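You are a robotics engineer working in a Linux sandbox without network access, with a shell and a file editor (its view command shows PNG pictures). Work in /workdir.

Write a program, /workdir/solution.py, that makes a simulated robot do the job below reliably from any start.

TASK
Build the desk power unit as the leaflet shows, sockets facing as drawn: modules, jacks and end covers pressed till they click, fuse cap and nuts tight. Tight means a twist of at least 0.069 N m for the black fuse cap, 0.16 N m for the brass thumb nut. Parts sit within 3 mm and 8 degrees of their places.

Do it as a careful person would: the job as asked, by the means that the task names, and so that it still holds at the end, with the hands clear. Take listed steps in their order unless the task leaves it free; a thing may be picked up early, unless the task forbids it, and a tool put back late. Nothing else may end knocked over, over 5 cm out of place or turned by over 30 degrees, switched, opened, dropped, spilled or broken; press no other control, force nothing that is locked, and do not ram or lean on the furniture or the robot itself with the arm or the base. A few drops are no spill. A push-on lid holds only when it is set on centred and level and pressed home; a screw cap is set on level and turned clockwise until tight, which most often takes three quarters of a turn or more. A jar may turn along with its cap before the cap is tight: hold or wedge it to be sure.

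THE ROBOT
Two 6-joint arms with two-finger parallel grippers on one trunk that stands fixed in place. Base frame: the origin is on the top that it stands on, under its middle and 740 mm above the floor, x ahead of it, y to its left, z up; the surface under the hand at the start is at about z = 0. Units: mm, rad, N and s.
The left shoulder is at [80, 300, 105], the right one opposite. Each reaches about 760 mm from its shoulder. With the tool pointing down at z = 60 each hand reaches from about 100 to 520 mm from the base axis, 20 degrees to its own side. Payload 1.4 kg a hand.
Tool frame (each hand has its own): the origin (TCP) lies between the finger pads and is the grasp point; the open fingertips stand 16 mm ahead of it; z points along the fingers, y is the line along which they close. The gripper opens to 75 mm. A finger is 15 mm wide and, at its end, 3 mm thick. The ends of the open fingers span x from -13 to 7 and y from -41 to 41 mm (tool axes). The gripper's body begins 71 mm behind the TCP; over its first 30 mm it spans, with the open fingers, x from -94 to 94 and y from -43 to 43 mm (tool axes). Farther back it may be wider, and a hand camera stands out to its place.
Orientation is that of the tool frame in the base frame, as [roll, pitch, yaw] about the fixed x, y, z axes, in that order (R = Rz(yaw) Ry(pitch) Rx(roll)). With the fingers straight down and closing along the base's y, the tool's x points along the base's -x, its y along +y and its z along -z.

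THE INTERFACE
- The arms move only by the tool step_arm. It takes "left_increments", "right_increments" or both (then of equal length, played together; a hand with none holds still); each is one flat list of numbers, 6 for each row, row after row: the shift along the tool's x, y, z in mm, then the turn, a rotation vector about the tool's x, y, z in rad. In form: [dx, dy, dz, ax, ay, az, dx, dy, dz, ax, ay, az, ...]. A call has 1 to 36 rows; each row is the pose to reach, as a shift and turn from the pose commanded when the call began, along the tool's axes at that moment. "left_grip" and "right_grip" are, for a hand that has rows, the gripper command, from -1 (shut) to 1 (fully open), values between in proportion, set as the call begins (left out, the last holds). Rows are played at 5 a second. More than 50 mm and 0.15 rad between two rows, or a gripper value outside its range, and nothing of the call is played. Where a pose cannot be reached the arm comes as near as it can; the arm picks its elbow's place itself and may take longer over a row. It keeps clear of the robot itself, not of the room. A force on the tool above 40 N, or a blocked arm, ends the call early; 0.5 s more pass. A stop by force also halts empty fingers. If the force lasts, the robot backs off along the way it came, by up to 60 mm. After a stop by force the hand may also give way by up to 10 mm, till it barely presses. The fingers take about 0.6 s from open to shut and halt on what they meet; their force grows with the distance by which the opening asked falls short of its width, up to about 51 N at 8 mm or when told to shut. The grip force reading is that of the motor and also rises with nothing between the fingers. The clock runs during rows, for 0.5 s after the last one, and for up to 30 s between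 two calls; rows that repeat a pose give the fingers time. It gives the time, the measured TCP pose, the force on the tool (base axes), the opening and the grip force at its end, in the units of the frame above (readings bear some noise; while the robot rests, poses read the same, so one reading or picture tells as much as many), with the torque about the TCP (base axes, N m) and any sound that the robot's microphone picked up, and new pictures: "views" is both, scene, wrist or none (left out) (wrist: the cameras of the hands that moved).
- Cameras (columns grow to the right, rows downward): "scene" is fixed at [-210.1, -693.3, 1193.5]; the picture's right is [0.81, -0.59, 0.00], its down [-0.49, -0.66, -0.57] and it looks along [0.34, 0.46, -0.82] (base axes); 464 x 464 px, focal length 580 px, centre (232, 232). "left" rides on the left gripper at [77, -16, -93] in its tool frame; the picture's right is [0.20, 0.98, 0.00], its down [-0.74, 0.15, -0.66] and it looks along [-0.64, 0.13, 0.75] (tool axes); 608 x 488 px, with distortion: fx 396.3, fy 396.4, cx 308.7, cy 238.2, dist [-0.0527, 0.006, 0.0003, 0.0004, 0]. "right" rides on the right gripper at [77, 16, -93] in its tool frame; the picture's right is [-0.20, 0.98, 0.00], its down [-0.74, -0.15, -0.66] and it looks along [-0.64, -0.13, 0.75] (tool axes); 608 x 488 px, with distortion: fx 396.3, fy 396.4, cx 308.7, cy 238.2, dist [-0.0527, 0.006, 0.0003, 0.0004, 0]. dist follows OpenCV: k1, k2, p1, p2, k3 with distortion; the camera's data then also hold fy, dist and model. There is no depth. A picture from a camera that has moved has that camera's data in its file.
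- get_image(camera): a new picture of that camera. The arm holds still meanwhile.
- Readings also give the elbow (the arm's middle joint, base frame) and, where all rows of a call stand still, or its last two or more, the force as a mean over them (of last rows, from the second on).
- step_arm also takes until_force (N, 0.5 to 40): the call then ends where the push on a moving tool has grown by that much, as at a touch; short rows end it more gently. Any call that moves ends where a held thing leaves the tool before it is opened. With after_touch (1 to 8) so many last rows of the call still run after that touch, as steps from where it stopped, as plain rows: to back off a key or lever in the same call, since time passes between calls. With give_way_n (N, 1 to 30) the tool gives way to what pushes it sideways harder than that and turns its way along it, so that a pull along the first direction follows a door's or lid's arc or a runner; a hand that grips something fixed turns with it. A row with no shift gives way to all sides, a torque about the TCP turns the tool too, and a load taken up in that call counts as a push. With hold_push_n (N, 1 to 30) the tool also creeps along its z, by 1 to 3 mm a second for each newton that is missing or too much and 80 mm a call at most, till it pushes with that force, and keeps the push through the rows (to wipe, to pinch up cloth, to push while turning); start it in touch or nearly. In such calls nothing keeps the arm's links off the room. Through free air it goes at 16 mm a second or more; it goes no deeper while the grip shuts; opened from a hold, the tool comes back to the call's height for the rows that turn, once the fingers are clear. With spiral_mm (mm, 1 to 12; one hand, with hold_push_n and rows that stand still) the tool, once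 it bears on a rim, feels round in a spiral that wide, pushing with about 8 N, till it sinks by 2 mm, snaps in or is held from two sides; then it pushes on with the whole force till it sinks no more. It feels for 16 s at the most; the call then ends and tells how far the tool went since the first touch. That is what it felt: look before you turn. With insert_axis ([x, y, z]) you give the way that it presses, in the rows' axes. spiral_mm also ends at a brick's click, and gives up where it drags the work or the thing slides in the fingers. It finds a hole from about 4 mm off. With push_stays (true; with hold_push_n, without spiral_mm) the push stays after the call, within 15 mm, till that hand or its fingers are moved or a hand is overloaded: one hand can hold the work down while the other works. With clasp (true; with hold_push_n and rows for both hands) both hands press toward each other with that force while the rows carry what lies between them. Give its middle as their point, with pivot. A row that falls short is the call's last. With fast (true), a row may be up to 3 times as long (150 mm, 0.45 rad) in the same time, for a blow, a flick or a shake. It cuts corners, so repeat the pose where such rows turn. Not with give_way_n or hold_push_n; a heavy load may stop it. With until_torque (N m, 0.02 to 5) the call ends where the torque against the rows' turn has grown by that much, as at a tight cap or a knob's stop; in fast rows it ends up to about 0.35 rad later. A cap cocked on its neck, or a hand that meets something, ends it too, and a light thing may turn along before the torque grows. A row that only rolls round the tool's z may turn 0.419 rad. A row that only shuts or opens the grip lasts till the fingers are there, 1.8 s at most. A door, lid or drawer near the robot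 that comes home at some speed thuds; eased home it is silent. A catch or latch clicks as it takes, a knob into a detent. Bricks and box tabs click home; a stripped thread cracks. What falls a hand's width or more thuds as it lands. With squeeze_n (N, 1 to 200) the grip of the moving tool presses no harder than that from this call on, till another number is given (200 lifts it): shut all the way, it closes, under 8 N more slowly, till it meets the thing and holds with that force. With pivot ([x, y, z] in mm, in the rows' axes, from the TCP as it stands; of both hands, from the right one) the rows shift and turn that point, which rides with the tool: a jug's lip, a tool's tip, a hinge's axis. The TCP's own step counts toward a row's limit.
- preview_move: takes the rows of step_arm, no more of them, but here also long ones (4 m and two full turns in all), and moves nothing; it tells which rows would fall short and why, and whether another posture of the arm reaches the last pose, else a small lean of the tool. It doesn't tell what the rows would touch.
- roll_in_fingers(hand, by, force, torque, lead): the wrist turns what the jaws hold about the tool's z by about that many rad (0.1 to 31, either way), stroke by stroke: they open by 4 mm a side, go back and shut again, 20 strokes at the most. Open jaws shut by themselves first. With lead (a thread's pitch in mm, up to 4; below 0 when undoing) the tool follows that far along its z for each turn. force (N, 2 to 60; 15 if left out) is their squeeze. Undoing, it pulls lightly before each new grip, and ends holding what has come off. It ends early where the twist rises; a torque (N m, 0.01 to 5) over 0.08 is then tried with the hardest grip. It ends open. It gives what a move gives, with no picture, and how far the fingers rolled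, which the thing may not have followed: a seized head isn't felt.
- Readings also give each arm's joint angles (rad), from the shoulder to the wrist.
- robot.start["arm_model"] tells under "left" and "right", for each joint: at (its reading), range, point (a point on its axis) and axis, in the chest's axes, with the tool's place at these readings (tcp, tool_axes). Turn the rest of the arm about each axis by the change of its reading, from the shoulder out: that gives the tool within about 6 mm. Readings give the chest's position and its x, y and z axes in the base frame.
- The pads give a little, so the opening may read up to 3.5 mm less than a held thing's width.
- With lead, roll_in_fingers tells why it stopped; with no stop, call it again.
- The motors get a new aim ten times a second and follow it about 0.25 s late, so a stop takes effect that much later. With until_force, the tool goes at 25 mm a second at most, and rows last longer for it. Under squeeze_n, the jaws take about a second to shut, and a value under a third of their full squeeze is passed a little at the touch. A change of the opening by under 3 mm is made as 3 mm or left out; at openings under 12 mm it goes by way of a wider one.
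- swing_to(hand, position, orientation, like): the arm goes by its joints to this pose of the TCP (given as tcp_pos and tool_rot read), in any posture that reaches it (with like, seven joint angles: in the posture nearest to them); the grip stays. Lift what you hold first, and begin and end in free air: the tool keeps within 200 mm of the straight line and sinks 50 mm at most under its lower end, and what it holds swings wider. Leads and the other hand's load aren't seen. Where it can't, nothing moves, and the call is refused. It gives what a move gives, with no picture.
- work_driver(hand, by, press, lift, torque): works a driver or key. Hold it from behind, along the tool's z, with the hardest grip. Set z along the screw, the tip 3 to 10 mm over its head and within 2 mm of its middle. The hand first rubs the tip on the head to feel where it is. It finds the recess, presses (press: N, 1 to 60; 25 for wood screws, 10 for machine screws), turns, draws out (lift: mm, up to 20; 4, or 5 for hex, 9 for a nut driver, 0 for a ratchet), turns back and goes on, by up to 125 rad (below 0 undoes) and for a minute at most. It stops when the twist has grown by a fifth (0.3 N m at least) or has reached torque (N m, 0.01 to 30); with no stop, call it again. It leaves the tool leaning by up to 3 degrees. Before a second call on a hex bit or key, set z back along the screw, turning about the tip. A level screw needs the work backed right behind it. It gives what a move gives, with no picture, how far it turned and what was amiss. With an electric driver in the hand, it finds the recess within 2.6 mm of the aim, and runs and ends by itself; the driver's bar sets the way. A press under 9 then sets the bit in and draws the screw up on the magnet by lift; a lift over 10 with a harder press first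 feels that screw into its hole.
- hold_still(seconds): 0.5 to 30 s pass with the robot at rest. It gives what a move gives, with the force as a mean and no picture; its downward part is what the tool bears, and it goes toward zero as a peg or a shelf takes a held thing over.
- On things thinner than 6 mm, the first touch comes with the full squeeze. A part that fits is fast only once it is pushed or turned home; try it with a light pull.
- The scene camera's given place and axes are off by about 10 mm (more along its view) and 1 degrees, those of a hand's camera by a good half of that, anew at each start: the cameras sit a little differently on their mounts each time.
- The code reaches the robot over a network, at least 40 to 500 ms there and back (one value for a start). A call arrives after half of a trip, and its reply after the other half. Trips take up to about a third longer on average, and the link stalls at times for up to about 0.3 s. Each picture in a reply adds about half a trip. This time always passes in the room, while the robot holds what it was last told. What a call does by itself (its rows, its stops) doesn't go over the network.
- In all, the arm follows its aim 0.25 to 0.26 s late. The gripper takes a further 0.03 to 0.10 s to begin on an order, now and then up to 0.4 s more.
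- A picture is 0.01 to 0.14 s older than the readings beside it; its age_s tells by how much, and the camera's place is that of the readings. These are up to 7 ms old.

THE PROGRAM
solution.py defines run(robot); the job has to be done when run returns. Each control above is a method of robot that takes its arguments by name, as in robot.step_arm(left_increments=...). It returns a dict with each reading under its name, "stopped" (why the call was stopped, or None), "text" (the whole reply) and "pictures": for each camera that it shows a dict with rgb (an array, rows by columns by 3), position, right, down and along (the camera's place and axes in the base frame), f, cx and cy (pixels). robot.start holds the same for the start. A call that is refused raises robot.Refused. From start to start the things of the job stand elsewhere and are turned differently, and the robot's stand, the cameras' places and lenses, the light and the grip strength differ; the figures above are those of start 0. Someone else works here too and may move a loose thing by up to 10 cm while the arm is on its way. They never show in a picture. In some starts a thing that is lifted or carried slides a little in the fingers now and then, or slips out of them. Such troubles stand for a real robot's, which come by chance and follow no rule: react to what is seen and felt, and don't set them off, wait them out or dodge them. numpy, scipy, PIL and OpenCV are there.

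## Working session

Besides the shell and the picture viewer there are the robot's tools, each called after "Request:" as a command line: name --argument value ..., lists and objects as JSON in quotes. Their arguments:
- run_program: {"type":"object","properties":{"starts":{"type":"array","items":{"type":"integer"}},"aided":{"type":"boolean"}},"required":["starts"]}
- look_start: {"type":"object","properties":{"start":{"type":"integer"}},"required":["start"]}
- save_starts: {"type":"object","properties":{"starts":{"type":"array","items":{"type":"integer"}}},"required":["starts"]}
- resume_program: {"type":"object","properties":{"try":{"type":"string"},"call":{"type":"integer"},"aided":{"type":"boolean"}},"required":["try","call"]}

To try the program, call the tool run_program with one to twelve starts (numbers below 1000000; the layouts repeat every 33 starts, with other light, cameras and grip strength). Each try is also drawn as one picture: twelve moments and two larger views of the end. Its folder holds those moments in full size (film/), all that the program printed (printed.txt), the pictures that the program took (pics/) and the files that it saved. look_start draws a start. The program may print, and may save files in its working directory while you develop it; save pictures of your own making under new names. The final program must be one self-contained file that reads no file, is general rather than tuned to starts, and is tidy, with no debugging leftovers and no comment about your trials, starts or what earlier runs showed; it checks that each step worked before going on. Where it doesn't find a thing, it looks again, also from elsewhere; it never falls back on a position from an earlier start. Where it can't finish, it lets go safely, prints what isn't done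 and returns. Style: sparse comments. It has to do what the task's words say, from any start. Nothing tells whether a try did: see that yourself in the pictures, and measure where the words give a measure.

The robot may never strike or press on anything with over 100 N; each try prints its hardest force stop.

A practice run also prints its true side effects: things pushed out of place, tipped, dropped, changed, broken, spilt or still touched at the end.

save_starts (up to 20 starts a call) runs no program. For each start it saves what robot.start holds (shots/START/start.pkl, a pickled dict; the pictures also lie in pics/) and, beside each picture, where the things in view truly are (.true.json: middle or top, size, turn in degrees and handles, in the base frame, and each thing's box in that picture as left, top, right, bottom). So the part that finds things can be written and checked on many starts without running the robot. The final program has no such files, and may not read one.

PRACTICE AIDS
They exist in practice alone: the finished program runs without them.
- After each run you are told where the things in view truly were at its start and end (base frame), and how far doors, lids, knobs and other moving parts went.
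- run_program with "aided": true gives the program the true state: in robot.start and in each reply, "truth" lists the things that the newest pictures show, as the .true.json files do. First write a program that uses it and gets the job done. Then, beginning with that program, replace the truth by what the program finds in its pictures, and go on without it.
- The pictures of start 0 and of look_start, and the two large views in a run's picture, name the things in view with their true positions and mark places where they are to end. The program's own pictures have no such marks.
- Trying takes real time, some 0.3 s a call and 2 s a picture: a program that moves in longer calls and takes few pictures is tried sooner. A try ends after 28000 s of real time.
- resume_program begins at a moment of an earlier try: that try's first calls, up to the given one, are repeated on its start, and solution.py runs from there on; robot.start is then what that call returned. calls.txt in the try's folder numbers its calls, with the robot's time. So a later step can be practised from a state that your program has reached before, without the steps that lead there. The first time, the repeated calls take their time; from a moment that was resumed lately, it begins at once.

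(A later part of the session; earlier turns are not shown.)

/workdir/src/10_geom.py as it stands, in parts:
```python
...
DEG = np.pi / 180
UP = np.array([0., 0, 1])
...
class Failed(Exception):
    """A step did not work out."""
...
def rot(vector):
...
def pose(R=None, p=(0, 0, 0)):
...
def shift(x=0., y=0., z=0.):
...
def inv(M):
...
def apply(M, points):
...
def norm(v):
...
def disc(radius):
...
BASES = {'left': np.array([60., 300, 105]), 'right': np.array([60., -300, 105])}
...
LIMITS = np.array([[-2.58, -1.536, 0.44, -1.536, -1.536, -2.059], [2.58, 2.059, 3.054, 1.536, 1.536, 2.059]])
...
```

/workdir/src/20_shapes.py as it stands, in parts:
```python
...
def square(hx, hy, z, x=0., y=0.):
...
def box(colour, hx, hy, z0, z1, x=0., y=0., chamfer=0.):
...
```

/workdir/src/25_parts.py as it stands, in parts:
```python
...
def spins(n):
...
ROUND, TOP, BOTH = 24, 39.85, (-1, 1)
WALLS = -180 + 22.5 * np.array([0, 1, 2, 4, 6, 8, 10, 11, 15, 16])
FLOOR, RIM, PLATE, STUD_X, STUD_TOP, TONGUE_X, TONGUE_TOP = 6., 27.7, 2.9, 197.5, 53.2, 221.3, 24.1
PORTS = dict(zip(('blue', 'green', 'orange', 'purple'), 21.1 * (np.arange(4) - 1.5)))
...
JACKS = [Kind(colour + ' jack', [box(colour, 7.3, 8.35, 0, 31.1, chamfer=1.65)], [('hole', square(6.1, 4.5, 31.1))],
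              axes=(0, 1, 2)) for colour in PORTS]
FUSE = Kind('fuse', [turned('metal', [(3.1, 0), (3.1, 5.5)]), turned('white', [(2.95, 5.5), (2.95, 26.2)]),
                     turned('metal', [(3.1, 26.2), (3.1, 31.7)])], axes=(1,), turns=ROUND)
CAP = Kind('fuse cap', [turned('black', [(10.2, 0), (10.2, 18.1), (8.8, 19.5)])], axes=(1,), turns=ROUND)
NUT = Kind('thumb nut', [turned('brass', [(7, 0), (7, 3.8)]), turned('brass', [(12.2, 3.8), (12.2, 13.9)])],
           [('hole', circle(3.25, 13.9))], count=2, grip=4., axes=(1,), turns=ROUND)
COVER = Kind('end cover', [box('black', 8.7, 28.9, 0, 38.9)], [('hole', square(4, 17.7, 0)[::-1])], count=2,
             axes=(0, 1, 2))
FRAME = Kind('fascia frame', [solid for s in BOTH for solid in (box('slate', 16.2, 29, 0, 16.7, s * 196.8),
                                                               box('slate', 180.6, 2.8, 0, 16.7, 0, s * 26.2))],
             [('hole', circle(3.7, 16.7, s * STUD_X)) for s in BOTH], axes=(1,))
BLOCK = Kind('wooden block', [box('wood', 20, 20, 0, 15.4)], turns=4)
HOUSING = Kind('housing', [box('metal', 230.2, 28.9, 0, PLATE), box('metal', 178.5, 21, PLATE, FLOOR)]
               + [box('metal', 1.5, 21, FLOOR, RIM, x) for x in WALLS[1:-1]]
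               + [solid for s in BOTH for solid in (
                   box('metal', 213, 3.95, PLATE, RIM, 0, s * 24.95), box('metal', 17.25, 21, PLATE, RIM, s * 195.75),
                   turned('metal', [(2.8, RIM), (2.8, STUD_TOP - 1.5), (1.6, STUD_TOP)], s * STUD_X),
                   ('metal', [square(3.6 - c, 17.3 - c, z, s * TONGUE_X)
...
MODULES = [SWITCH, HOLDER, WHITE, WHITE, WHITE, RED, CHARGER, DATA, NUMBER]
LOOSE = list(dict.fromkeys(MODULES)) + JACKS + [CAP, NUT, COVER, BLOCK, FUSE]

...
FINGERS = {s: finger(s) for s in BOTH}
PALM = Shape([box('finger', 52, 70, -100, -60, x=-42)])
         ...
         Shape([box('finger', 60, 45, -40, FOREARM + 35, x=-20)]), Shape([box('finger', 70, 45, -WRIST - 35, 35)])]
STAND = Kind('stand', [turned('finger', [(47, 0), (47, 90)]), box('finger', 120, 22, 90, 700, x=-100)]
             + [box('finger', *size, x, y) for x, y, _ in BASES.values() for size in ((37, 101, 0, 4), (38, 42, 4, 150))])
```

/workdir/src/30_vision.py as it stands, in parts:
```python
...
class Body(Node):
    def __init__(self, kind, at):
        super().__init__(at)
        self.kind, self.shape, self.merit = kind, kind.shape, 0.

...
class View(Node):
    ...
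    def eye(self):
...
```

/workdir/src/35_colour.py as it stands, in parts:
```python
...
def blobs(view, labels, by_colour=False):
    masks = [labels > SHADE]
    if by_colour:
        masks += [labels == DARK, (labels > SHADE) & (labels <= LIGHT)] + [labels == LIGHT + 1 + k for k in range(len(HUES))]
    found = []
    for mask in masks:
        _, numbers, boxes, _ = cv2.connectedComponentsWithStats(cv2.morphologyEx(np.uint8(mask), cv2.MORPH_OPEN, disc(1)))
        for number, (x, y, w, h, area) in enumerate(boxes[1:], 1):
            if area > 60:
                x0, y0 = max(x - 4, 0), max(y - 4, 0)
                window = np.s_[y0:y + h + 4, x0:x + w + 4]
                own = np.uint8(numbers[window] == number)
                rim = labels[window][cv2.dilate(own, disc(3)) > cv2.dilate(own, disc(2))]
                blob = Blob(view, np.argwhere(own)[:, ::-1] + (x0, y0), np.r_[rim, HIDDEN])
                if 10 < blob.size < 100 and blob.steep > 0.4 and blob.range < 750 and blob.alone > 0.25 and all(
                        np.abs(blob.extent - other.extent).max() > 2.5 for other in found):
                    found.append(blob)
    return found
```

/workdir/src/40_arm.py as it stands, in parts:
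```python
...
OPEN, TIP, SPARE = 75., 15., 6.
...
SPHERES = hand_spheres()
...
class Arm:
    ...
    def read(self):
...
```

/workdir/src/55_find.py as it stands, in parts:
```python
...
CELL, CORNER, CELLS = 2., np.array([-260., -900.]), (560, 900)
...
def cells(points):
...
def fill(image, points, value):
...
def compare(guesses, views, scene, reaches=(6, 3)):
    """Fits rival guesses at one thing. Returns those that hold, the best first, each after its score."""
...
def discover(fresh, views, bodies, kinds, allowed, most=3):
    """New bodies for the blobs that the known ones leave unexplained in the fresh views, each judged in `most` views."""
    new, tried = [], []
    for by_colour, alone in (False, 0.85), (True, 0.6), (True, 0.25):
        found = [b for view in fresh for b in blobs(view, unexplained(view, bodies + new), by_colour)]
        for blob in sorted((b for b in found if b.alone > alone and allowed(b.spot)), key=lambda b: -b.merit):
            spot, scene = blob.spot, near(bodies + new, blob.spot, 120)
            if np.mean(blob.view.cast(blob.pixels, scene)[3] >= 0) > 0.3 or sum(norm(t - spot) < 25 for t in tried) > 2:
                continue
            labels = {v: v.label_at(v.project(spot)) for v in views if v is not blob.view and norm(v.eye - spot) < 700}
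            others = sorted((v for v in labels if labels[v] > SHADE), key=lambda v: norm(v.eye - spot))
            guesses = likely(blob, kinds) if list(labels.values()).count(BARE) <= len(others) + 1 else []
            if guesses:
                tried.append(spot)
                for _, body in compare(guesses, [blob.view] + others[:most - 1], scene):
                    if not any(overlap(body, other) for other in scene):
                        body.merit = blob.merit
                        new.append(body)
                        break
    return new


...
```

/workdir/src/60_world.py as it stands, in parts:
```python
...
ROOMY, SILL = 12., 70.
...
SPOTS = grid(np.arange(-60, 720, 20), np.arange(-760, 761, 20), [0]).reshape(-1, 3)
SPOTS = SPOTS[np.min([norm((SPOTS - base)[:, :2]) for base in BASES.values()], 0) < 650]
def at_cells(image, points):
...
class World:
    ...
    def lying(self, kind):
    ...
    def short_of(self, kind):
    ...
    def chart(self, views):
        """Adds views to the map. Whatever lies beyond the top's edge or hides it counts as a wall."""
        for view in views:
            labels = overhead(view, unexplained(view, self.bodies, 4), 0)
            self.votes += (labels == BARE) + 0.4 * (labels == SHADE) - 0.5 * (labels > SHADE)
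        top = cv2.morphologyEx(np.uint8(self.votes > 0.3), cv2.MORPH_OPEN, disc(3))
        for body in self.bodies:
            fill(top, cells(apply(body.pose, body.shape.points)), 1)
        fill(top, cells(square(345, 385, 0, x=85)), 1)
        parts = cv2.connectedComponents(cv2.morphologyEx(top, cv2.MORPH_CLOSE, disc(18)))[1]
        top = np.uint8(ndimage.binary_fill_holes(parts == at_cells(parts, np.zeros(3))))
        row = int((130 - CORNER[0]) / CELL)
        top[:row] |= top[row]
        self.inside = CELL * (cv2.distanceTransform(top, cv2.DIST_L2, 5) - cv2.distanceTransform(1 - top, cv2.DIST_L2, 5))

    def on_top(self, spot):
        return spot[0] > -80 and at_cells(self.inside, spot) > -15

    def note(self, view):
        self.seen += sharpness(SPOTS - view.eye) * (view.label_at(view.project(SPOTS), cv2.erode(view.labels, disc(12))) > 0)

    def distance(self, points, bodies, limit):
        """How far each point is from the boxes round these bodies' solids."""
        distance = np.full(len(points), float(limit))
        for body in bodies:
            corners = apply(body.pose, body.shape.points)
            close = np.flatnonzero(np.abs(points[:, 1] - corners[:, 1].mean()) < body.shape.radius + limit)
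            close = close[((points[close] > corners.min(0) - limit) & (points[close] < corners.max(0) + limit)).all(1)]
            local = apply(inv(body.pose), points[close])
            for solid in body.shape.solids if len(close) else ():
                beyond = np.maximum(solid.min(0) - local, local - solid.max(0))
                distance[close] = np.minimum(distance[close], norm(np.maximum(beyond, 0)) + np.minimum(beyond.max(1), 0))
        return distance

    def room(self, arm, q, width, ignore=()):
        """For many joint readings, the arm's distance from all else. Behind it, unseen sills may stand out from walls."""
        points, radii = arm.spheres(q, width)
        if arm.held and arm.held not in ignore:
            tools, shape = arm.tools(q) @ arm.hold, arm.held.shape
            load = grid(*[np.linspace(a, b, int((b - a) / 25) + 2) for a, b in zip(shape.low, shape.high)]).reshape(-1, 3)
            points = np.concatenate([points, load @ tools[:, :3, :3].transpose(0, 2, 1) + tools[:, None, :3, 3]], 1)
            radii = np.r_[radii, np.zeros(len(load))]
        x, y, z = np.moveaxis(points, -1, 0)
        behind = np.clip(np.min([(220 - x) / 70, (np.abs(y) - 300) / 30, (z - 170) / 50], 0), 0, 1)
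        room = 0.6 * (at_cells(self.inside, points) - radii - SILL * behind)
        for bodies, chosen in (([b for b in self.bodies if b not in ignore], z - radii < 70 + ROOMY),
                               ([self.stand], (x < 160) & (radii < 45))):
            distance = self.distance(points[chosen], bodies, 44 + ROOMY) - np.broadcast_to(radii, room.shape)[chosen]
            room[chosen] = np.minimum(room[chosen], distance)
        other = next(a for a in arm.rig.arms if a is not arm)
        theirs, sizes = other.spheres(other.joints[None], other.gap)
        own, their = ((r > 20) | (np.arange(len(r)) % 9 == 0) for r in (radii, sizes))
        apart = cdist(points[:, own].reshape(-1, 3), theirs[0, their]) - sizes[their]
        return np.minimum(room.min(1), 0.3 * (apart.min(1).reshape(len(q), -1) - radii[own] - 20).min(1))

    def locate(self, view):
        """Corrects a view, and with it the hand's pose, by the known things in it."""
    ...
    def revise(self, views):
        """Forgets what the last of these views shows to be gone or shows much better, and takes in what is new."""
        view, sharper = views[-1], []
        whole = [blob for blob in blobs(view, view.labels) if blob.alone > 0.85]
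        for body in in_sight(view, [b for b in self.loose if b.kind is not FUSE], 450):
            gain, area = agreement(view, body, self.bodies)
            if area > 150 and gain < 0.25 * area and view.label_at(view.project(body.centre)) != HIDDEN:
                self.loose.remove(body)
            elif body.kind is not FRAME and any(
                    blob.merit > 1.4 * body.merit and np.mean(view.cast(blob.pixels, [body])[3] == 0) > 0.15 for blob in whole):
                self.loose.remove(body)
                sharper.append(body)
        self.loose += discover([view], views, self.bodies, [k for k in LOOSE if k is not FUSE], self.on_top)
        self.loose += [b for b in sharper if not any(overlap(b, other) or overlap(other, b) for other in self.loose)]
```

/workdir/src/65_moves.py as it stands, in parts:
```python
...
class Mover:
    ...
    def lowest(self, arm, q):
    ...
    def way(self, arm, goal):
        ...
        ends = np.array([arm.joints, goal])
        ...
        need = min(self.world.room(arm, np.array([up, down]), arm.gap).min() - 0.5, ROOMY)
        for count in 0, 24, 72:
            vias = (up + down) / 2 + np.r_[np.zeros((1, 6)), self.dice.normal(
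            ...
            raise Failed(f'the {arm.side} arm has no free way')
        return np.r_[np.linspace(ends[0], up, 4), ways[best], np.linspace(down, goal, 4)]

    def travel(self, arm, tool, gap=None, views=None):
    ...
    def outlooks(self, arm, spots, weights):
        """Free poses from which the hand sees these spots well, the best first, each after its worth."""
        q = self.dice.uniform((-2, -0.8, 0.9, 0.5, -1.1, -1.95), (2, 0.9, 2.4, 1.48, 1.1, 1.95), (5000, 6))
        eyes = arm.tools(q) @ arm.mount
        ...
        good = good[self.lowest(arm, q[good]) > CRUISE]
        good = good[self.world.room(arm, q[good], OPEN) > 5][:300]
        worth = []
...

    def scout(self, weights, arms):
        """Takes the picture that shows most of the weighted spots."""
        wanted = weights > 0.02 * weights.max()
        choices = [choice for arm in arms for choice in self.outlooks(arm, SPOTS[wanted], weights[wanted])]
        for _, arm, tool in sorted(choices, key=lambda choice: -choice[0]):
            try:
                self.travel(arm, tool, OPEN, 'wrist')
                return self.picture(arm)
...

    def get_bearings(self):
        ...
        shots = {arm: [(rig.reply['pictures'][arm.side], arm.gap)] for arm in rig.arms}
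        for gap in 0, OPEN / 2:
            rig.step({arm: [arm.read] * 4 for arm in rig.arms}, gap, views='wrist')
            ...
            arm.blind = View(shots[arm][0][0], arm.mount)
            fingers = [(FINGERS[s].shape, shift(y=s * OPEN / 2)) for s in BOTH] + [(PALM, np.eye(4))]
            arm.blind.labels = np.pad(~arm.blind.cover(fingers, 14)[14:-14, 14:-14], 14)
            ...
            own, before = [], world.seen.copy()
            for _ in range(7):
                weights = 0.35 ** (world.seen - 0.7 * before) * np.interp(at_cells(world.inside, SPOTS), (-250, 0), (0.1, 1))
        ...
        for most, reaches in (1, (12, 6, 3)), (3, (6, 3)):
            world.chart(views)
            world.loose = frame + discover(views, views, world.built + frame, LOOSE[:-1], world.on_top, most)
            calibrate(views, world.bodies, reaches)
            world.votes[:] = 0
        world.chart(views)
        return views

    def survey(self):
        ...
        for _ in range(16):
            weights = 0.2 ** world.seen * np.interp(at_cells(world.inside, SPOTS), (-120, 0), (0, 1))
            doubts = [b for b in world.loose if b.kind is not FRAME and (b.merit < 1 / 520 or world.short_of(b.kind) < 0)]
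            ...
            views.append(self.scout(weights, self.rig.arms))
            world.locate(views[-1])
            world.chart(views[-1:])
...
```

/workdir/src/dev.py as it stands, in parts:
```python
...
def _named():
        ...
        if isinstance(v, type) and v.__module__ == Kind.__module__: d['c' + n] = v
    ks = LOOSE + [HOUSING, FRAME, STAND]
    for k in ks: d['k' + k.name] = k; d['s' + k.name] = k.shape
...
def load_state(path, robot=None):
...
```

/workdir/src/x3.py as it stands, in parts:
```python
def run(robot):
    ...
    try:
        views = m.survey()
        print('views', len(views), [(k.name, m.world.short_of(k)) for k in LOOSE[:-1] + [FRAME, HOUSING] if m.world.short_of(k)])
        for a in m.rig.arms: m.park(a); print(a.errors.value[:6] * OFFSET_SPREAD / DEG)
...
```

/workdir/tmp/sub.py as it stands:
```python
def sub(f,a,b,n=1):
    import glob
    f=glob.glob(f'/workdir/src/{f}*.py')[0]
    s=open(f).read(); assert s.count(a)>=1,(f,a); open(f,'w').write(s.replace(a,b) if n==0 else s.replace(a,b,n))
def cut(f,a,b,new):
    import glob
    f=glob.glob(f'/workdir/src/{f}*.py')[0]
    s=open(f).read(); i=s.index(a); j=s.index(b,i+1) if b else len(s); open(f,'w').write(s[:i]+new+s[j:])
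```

View /workdir/tmp/m.png

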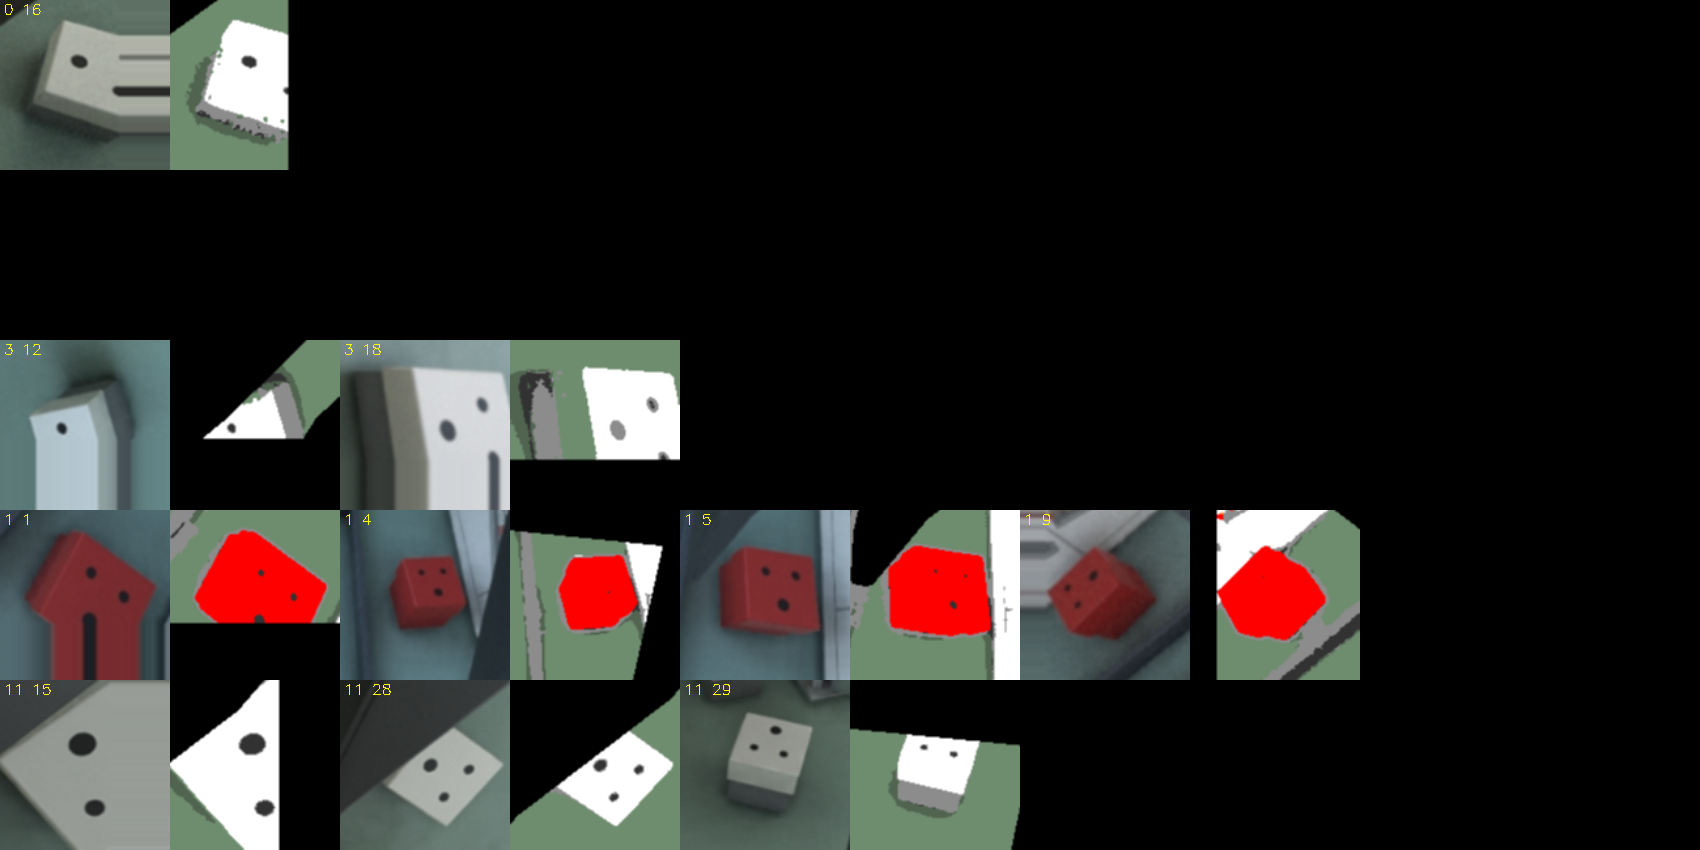

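```bash
cd /workdir && python - <<'E'
exec(open('tmp/sub.py').read())
sub('35',"x0, y0 = max(x - 4, 0), max(y - 4, 0)","x0, y0 = max(x - 5, 0), max(y - 5, 0)")
sub('35',"np.s_[y0:y + h + 4, x0:x + w + 4]","np.s_[y0:y + h + 5, x0:x + w + 5]")
sub('35',"cv2.dilate(own, disc(3)) > cv2.dilate(own, disc(2))","cv2.dilate(own, disc(5)) > cv2.dilate(own, disc(3))")
sub('25',"box('finger', 120, 22, 90, 700, x=-100)]","box('finger', 30, 30, 90, 200),\n                       box('finger', 120, 55, 150, 700, x=-120)]")
sub('30',"self.kind, self.shape, self.merit = kind, kind.shape, 0.","self.kind, self.shape = kind, kind.shape\n        self.merit = self.score = 0.")
sub('55',"for _, body in compare(guesses, [blob.view]","for score, body in compare(guesses, [blob.view]")
sub('55',"body.merit = blob.merit","body.merit, body.score = blob.merit, score")
cut('60',"        fill(top, cells(square(345","    def note(",'''        parts = cv2.connectedComponents(cv2.morphologyEx(top, cv2.MORPH_CLOSE, disc(18)))[1]
        whole = np.uint8(ndimage.binary_fill_holes(parts == np.argmax(np.bincount(parts.ravel(), minlength=2)[1:]) + 1))
        self.top, self.holes = cv2.erode(whole, disc(4)), cv2.morphologyEx(whole & ~top, cv2.MORPH_OPEN, disc(3))
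        fill(whole, cells(square(345, 385, 0, x=85)), 1)
        row = int((130 - CORNER[0]) / CELL)
        whole[:row] |= whole[row]
        self.inside = CELL * np.subtract(*(cv2.distanceTransform(m, cv2.DIST_L2, 5) for m in (whole, 1 - whole)))

    def on_top(self, spot):
        return spot[0] > -60 and at_cells(self.top, spot)

''')
sub('60',"""        for body in self.bodies:
            fill(top, cells(apply(body.pose, body.shape.points)), 1)
""","""        for points in [apply(body.pose, body.shape.points) for body in self.bodies] + STAND.shape.solids:
            fill(top, cells(points), 1)
""")
sub('60',"- radii[own] - 20)","- radii[own] - 40)")
sub('60',"    def distance(self,",'''    def interest(self):
        """How much each spot is worth a look: little seen, next to things, unexplained or holding a doubtful thing."""
        weights = 0.2 ** self.seen * np.interp(at_cells(self.inside, SPOTS), (-120, 0), (0, 0.3))
        doubts = at_cells(cv2.dilate(self.holes, disc(15)), SPOTS) * any(self.short_of(k) > 0 for k in LOOSE)
        for body in self.loose:
            distance = norm(SPOTS - body.centre)
            weights += 0.03 ** self.seen * (distance < 130)
            doubts[distance < 45] = body.kind in LOOSE and (body.merit < 1 / 520 or self.short_of(body.kind) < 0)
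        return (weights + 5 * doubts * 0.6 ** self.seen) * (self.distance(SPOTS, [self.stand], 25) >= 25)

    def distance(self,''')
sub('25',"[CAP, NUT, COVER, BLOCK, FUSE]","[CAP, NUT, COVER, BLOCK]")
sub('60',"[k for k in LOOSE if k is not FUSE]","LOOSE")
sub('dev',"[HOUSING, FRAME, STAND]","[HOUSING, FRAME, STAND, FUSE]")
sub('65',"LOOSE[:-1]","LOOSE",0)
cut('65',"        for count in 0, 24, 72:","        return np.r_[np.linspace(ends[0]",'''        ways, costs = [], []
        for spread in np.linspace(0, 1, 150):
            shares = np.sort(self.dice.uniform(-0.3, 1.3, (2, 6)).clip(0, 1), 0) if spread else np.c_[[1 / 3, 2 / 3]]
            vias = up + (down - up) * shares + spread * self.dice.normal((0, -0.2, 0, 0, 0, 0), 0.35)
            way = np.vstack([np.linspace(a, b, 10) for a, b in itertools.pairwise([up, *vias.clip(*LIMITS * 0.98), down])])
            room = min(self.world.room(arm, way, arm.gap).min(), self.lowest(arm, way).min() - 55)
            if room >= min(need, 2):
                ways.append(way)
                costs.append(np.abs(np.diff(way, axis=0)).max(1).sum() + max(need - room, 0) / 2)
            if room >= need and (not spread or len(ways) > 5):
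                break
        if not ways:
            raise Failed(f'the {arm.side} arm has no free way')
''')
sub('65',"ways[best]","ways[np.argmin(costs)]")
sub('65',"self.dice.uniform((-2, -0.8, 0.9, 0.5, -1.1, -1.95), (2,","self.dice.uniform((-1.6, -0.8, 0.9, 0.5, -1.1, -1.95), (1.6,")
sub('65',"self.world.room(arm, q[good], OPEN) > 5]","self.world.room(arm, q[good], 0) > 10]")
sub('65',"self.travel(arm, tool, OPEN, 'wrist')","self.travel(arm, tool, 0, 'wrist')")
sub('65',"for gap in 0, OPEN / 2:","for gap in OPEN / 2, 0:")
sub('65',"[(FINGERS[s].shape, shift(y=s * OPEN / 2)) for s in BOTH] + [(PALM, np.eye(4))]","[(shape, np.eye(4)) for shape in (FINGERS[-1].shape, FINGERS[1].shape, PALM)]")
sub('65',"for _ in range(7):","for _ in range(6):")
sub('65',"    def scout(self, weights, arms):\n        \"\"\"Takes the picture that shows most of the weighted spots.\"\"\"","    def scout(self, weights, arms, least=0.):\n        \"\"\"Takes the picture that shows most of the weighted spots, if it is worth that much.\"\"\"")
sub('65',"""        for _, arm, tool in sorted(choices, key=lambda choice: -choice[0]):
""","""        for worth, arm, tool in sorted(choices, key=lambda choice: -choice[0]):
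            if worth < least:
                return None
""")
sub('65',"""        world.chart(views)
        return views

    def survey""","""        world.chart(views)
        world.seen[:] = 0
        for view in views:
            world.note(view)
        return views

    def survey""")
cut('65',"            weights = 0.2 ** world.seen *","            world.locate(views[-1])","""            view = self.scout(world.interest(), self.rig.arms, 0 if any(world.short_of(k) for k in LOOSE) else 25)
            if not view:
                break
            views.append(view)
""")
sub('x3',"LOOSE[:-1]","LOOSE")
E
cat > src/70_route.py <<'E'
# ---------------------------------------------------------------- choosing grasps

NEVER = 99.
SOLE = SPHERES[np.unique(np.argmax(Rotation.random(600, 0).apply(UP) @ SPHERES[:, :3].T + SPHERES[:, 3], 1))]


class Grasps:
    """All ways to hold a kind of part: tool poses in its frame with the fingertips just far enough over it."""

    def __init__(self, kind):
        shape, rows = kind.shape, []
        wide = shape.points[np.abs(shape.points[:, 1]) > shape.high[1] - 0.01, 2]
        low, high = np.r_[shape.low[:2], max(wide.min(), kind.grip)], np.r_[shape.high[:2], wide.max()]
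        for axis, sign, angle in itertools.product(kind.axes, BOTH, np.arange(0, 360, 7.5) * DEG):
            y = sign * np.eye(3)[axis]
            z = rot(y * angle) @ (np.eye(3)[0] if axis == 2 else -UP)
            centre = np.where(y, shape.centre, (low + high) / 2)
            entry = np.min((high - low) / 2 / (np.abs(z) + 1e-6))
            bite = np.clip(0.75 * entry, min(8.5, entry + 2), 13)
            at = pose(np.c_[np.cross(y, z), y, z], centre + (bite - entry - TIP) * z)
            rows += [(spin @ at, (shape.high - shape.low)[axis], max(min(2 * entry - 1, 22) - bite, 0))
                     for spin in (spins(12)[:6] if kind.round else [np.eye(4)])]
        self.poses, self.widths, self.deeper = (np.array(column) for column in zip(*rows))


def headroom(tools, widths):
    """How far the hand is above the top."""
    heights = tools[:, 2, :3] @ SOLE[:, :3].T + np.outer(tools[:, 2, 1] * widths / 2, SOLE[:, 4]) - SOLE[:, 3]
    return heights.min(1) + tools[:, 2, 3]


def strain(arm, tools, widths, world=None, ignore=()):
    """How unwelcome each tool pose is, counted in set-downs; without a world only reach and the top count."""
    costs, widths = np.full(len(tools), NEVER, np.float32), np.broadcast_to(widths, len(tools))
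    q, margin = arm.solve(tools)
    good = np.flatnonzero((margin > 0.02) & (np.abs(tools[:, 2, 1]) < 0.17))
    margin = np.minimum(margin[good], arm.solve(shift(z=12) @ tools[good])[1] + 0.02)
    above = headroom(tools[good], widths[good])
    costs[good] = np.where((margin > 0.02) & (above > 0.8), np.interp(margin, (0.02, 0.08, 0.2), (1.5, 0.25, 0))
                           + np.interp(above, (0.8, 2, 4), (1.5, 0.15, 0)) + 0.3 * (1 - tools[good, 2, 2] ** 2), NEVER)
    good = np.flatnonzero(costs < NEVER)
    if world and len(good):
        room = world.room(arm, q[good], widths[good], ignore)
        costs[good] += np.interp(room, (0, 0.5, 2.5, 5, ROOMY), (NEVER, 4, 0.6, 0.2, 0))
    return costs


class Route:
    """The cheapest chains of grasps and set-downs that bring a part to one of its goals."""

    def __init__(self, world, arms, body, goals, lean):
        self.world, self.arms, self.body, self.goals, self.lean = world, arms, body, goals, lean
        self.grasps, kind = Grasps(body.kind), body.kind
        self.final = np.array([np.min([self.closing(arm, goal @ self.grasps.poses, self.grasps.widths) for goal in goals], 0)
                               for arm in arms])
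        places, fees = [], []
        for (spot, room), rest in itertools.product(self.spots(), kind.rests):
            upright = abs(rest[2, 2]) > 0.9
            for yaw in spins(12)[:max(12 // len(kind.twins), 1) if upright else 12]:
                places.append(shift(*spot) @ yaw @ rest)
                fees.append(1 + 6 / room + (rest[2, 2] < 0.9) * (2 if kind.round else 0.2 + 0.3 * (abs(rest[2, 0]) < 0.9)))
        self.places, self.fees, self.checked = np.array(places), np.float32(fees), np.zeros(len(places), bool)
        self.costs = np.array([self.at(place) for place in places])

    def spots(self):
        """Free spots of the top, well spread over the arms' reach, each with the room round the part."""
        world, found = self.world, []
        others = [b for b in world.bodies if b is not self.body] + [world.stand]
        room = np.minimum(world.distance(SPOTS + 3 * UP, others, 300), at_cells(world.inside, SPOTS)) - self.body.shape.radius
        reach = np.array([norm((SPOTS - base)[:, :2]) for base in BASES.values()])
        for count, off in [(8, reach.max(0) - 380)] + [(6, np.abs(r - 310) - 70) for r in reach]:
            worth = np.where((room > 10) & (at_cells(world.top, SPOTS) > 0) & (SPOTS[:, 0] > 30),
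                             np.minimum(room, 70) - 0.5 * np.maximum(off, 0), -1e3)
            for _ in range(count):
                best = np.argmax(worth)
                found += [(SPOTS[best], room[best])] * int(worth[best] > -1e3)
                worth[norm(SPOTS - SPOTS[best]) < 65] = -1e3
        return found or [(np.zeros(3), 1e-3)]

    def closing(self, arm, tools, widths):
        lean = np.arccos(np.clip(-tools[:, 2, 2], -1, 1))
        costs = strain(arm, np.where((lean < 2.2 * self.lean)[:, None, None], tools, np.eye(4)), widths, self.world, [self.body])
        return costs + (lean / self.lean) ** 2

    def at(self, place, world=None):
        """The strain of each arm with each grasp when the part lies there."""
        tools, widths = place @ self.grasps.poses, self.grasps.widths
        costs = np.full((len(self.arms), len(tools)), NEVER, np.float32)
        level = (np.abs(tools[:, 2, 1]) < 0.17) & (tools[:, 2, 2] < -0.4)
        costs[:, level] = [strain(arm, tools[level], widths[level], world, [self.body]) for arm in self.arms]
        return costs

    def solve(self, choose):
        """Calls `choose` with the cost to go from each place and from each grasp, till its whole chain is checked."""
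        while True:
            held = self.final
            for _ in range(4):
                onward = (self.costs + held).min((1, 2)) + self.fees + 0.25 * ~self.checked
                held = np.minimum(self.final, (self.costs + onward[:, None, None]).min(0))
            cost, choice, place, grasp = choose(onward, held)
            chain = []
            while len(chain) < 5:
                if place is not None:
                    chain.append(place)
                    grasp = np.unravel_index(np.argmin(self.costs[place] + held), held.shape)
                if self.final[grasp] <= held[grasp]:
                    break
                place = np.argmin(self.costs[(..., *grasp)] + onward)
            if cost >= NEVER:
                raise Failed(f'no hand can bring the {self.body.kind.name} to its place')
            if self.checked[chain].all():
                return cost, choice, chain
            for place in chain:
                if not self.checked[place]:
                    self.costs[place], self.checked[place] = self.at(self.places[place], self.world), True

    def first_grasp(self, shunned):
        """The arm, the grasp and the width with which to take the part from where it lies."""
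        def choose(_, held):
            grasp = np.unravel_index(np.argmin(here + held), held.shape)
            return (here + held)[grasp], grasp, None, grasp

        here, tools = self.at(self.body.pose, self.world), self.body.pose @ self.grasps.poses
        for arm, tool in shunned:
            here[self.arms.index(arm)] += 1.5 * np.exp(-(((tools - tool) * (3, 3, 3, 0.03)) ** 2).sum((1, 2)))
        self.cost, (a, g), self.chain = self.solve(choose)
        arm, width = self.arms[a], self.grasps.widths[g]
        grasps = np.array([self.grasps.poses[g] @ shift(z=z) for z in np.arange(0, self.grasps.deeper[g] + 0.1)])
        costs = sum(strain(arm, place @ grasps, width, self.world, [self.body])
                    for place in [self.body.pose, *self.places[self.chain[:1]]])
        if not self.chain:
            costs += np.min([self.closing(arm, goal @ grasps, width) for goal in self.goals], 0)
        return arm, grasps[np.argmin(costs - 0.06 * np.arange(len(grasps)))], width

    def next_place(self, arm, width):
        """Where to put the part as this arm now holds it, and whether that is its goal."""
        def choose(onward, _):
            for place in np.argsort(there + onward)[:200]:
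                if place == np.argmin(there + onward):
                    there[place] = strain(arm, tools[[place]], width, self.world, [self.body])[0]
            place = np.argmin(there + onward)
            return (there + onward)[place], place, place, None

        direct = self.closing(arm, self.goals @ inv(arm.hold), width)
        if direct.min() > 1.2:
            tools = self.places @ inv(arm.hold)
            there = strain(arm, tools, width)
            try:
                cost, place, _ = self.solve(choose)
                if cost < direct.min() - 0.3:
                    return self.places[place], False
            except Failed:
                if direct.min() >= NEVER:
                    raise
        return self.goals[np.argmin(direct)], True


E
cat > tmp/q2.py <<'E'
exec(open('tmp/lib.py').read())
def jobs(H):
    J=[]
    for i,k in enumerate(MODULES):J.append((k,H@shift((WALLS[i]+WALLS[i+1])/2,0,FLOOR),10,20))
    D=J[7][1];F=J[1][1]
    J+=[(k,D@shift(x,0,22),8,20) for k,x in zip(JACKS,PORTS.values())]
    J+=[(FUSE,F@shift(z=22),14,22),(CAP,F@shift(z=TOP),3,8),(FRAME,H@shift(z=RIM),1,25)]
    J+=[(NUT,H@shift(s*STUD_X,0,RIM+16.7),4,8) for s in BOTH]+[(COVER,H@shift(s*TONGUE_X,0,PLATE),10,20) for s in BOTH]
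    return J
for f in sys.argv[1:]:
    m=load_state(glob.glob(f'runs/{f}/ck_*')[0]);w=m.world;w.chart([]);out=[];t=time.time()
    for b in w.lying(BLOCK):w.loose.append(Body(FUSE,b.pose@shift(z=5)))
    for k,g,lead,lean in jobs(w.built[0].pose):
        if w.lying(k):
            b=w.lying(k)[0];tw_=k.twins[::2] if k.round else k.twins
            try:
                r=Route(w,m.rig.arms,b,g@shift(z=lead)@tw_,lean*DEG);a,gr,wd=r.first_grasp([])
                out.append(f'{k.name[:6]}:{len(r.chain)}/{r.cost:.1f}'+(f'(f{r.final.min():.1f})' if r.final.min()>.5 else ''))
            except Failed as e:out.append(f'{k.name} FAIL {b.centre.round()} here={r.at(b.pose,w).min():.1f}/{r.at(b.pose).min():.1f} final={r.final.min():.1f}')
            w.loose.remove(b)
        w.built.append(Body(k,g))
    print(f,w.built[0].pose[:2,3].round(),round(time.time()-t),' '.join(out),flush=True)
E
python tmp/q2.py 009_start{0,1,2,3,4} > tmp/o1.txt 2>&1 & python tmp/q2.py 009_start{5,7,11,16,18,19}; wait; cat tmp/o1.txt
```

```text
009_start5 [284.  -2.] 9 switch:0/0.0 fuse m:0/0.2 white :0/0.0 white :0/1.0 white :0/0.0 red so:0/0.3 charge:1/1.9 data m:0/0.0 number:2/2.8 blue j:2/2.7 green :1/1.7 orange:2/2.9 purple:2/2.9 fuse:1/1.4 fuse c:1/1.2 fascia:0/0.6 thumb :0/0.1 thumb :0/0.1 end co:1/2.4(f1.0) end co:2/3.8(f1.0)
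009_start7 [ 282. -151.] 9 switch:0/0.0 fuse m:0/0.3 white :0/0.2 white :0/0.4 white :1/1.1 red so:1/1.2 charge:1/1.3 data m:0/0.0 number:1/1.5 blue j:2/2.7 green :2/2.9 orange:1/2.9 purple:2/2.9 fuse:0/0.1 fuse c:0/0.1 fascia:0/0.2 thumb :1/1.4 thumb :0/0.1 end co:1/2.5(f1.1) end co:1/2.4(f1.0)
009_start11 [284. 147.] 9 switch:2/2.7 fuse m:0/0.1 white :0/0.0 white :0/0.0 red so:1/1.2 charge:2/2.9 data m:0/0.2 number:1/1.5 blue j:1/1.4 green :2/2.8 orange:2/3.5 purple:2/3.0 fuse:1/1.2 fuse c:1/1.2 fascia:0/0.2 thumb :0/1.0 thumb :1/1.5 end co:0/1.1(f1.0) end co:1/2.6(f1.1)
009_start16 [284. 148.] 9 switch:1/1.6 fuse m:0/0.2 white :0/0.0 white :0/0.0 white :0/0.1 red so:0/0.0 charge:0/0.5 data m:0/0.9 number:2/2.8 blue j:2/2.6 green :2/2.9 orange:1/1.5 purple:2/2.8 fuse:1/1.2 fuse c:3/8.0 fascia:0/0.2 thumb :1/1.1 thumb :1/1.4 end co:0/1.1(f1.0) end co:2/3.9(f1.1)
009_start18 [ 282. -152.] 9 switch:1/1.3 fuse m:0/0.2 white :0/0.2 white :0/0.3 white :1/1.1 red so:1/1.4 charge:2/3.1 data m:0/0.0 number module FAIL [ 599. -427.   10.] here=99.0/0.0 final=0.2 blue j:1/2.4 green :1/1.6 orange:2/3.3 purple:2/3.5 fuse:0/0.1 fuse c:0/0.1 fascia:0/0.2 thumb :0/0.1 thumb :1/1.3 end co:1/2.6(f1.1) end co:2/3.8(f1.0)
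009_start19 [ 283. -102.] 9 switch:2/2.7 fuse m:0/0.2 white :0/0.0 white :0/0.0 white :0/0.2 red so:1/1.2 charge:2/2.9 data m:0/0.0 number:1/1.5 blue j:2/2.6 green :2/3.0 orange:2/3.0 purple:2/3.1 fuse:0/0.1 fuse c:0/0.1 fascia:0/0.2 thumb :0/0.1 thumb :0/0.1 end co:0/1.1(f1.1) end co:1/2.2(f1.0)
009_start0 [284.  -2.] 8 switch:1/1.9 white :0/0.0 white :0/0.2 red so:1/1.4 charger module FAIL [289. 505.  10.] here=99.0/0.0 final=0.1 data m:0/0.7 number module FAIL [ 625. -285.   10.] here=99.0/0.1 final=0.2 blue j:1/1.5 green :2/2.9 orange:2/2.9 purple:1/1.6 fuse:0/1.4 fuse c:3/8.2 fascia:0/0.2 thumb :1/1.5 thumb :0/1.0 end co:1/2.4(f1.0) end cover FAIL [516. 462.   9.] here=99.0/0.0 final=1.0
009_start1 [283. 148.] 8 switch:2/2.7 fuse m:0/0.3 white :0/0.0 white :0/0.0 white :0/0.2 charge:1/2.0 data m:1/1.1 number:1/1.5 blue j:2/2.7 green :1/1.5 orange:2/2.8 purple:2/2.8 fuse:1/1.2 fuse c:0/0.1 fascia:0/0.2 thumb :1/1.1 thumb :0/0.2 end co:0/1.4(f1.0) end co:2/3.8(f1.1)
009_start2 [284.  46.] 9 switch:2/3.5 fuse m:0/1.1 white :0/0.2 white :2/3.4 white :1/1.1 red so:1/1.3 charge:2/3.0 data m:1/1.3 number:1/1.7 blue j:2/2.9 green :2/2.9 orange:1/1.8 purple:2/2.9 fuse:1/1.2 fuse c:1/1.2 fascia:0/0.2 thumb :0/0.1 thumb :1/1.3 end co:0/1.1(f1.0) end co:1/2.5(f1.0)
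009_start3 [283.  97.] 9 switch:2/3.0 fuse m:0/0.1 white :0/0.0 white :0/0.0 red so:1/1.3 charge:1/1.5 data m:1/2.3 number:2/2.8 blue j:2/2.9 green :2/3.0 orange:2/2.9 purple:2/2.9 fuse:1/1.9 fuse c:1/1.2 fascia:0/0.2 thumb :1/1.1 thumb :0/0.2 end co:0/1.1(f1.0) end co:1/2.2(f1.1)
009_start4 [281. 147.] 9 switch module FAIL [168. 316.  11.] here=99.0/0.0 final=0.0 fuse m:1/1.5 white :0/0.0 white :0/0.1 white :0/0.2 red so:1/1.4 charge:2/2.9 data m:1/1.1 number:2/2.8 blue j:2/2.8 green :1/1.5 orange:2/3.1 purple:2/3.0 fuse:1/1.2 fuse c:1/1.2 fascia:0/0.2 thumb :1/1.3 thumb :1/1.4 end co:2/3.7(f1.0) end co:1/2.7(f1.1)
```

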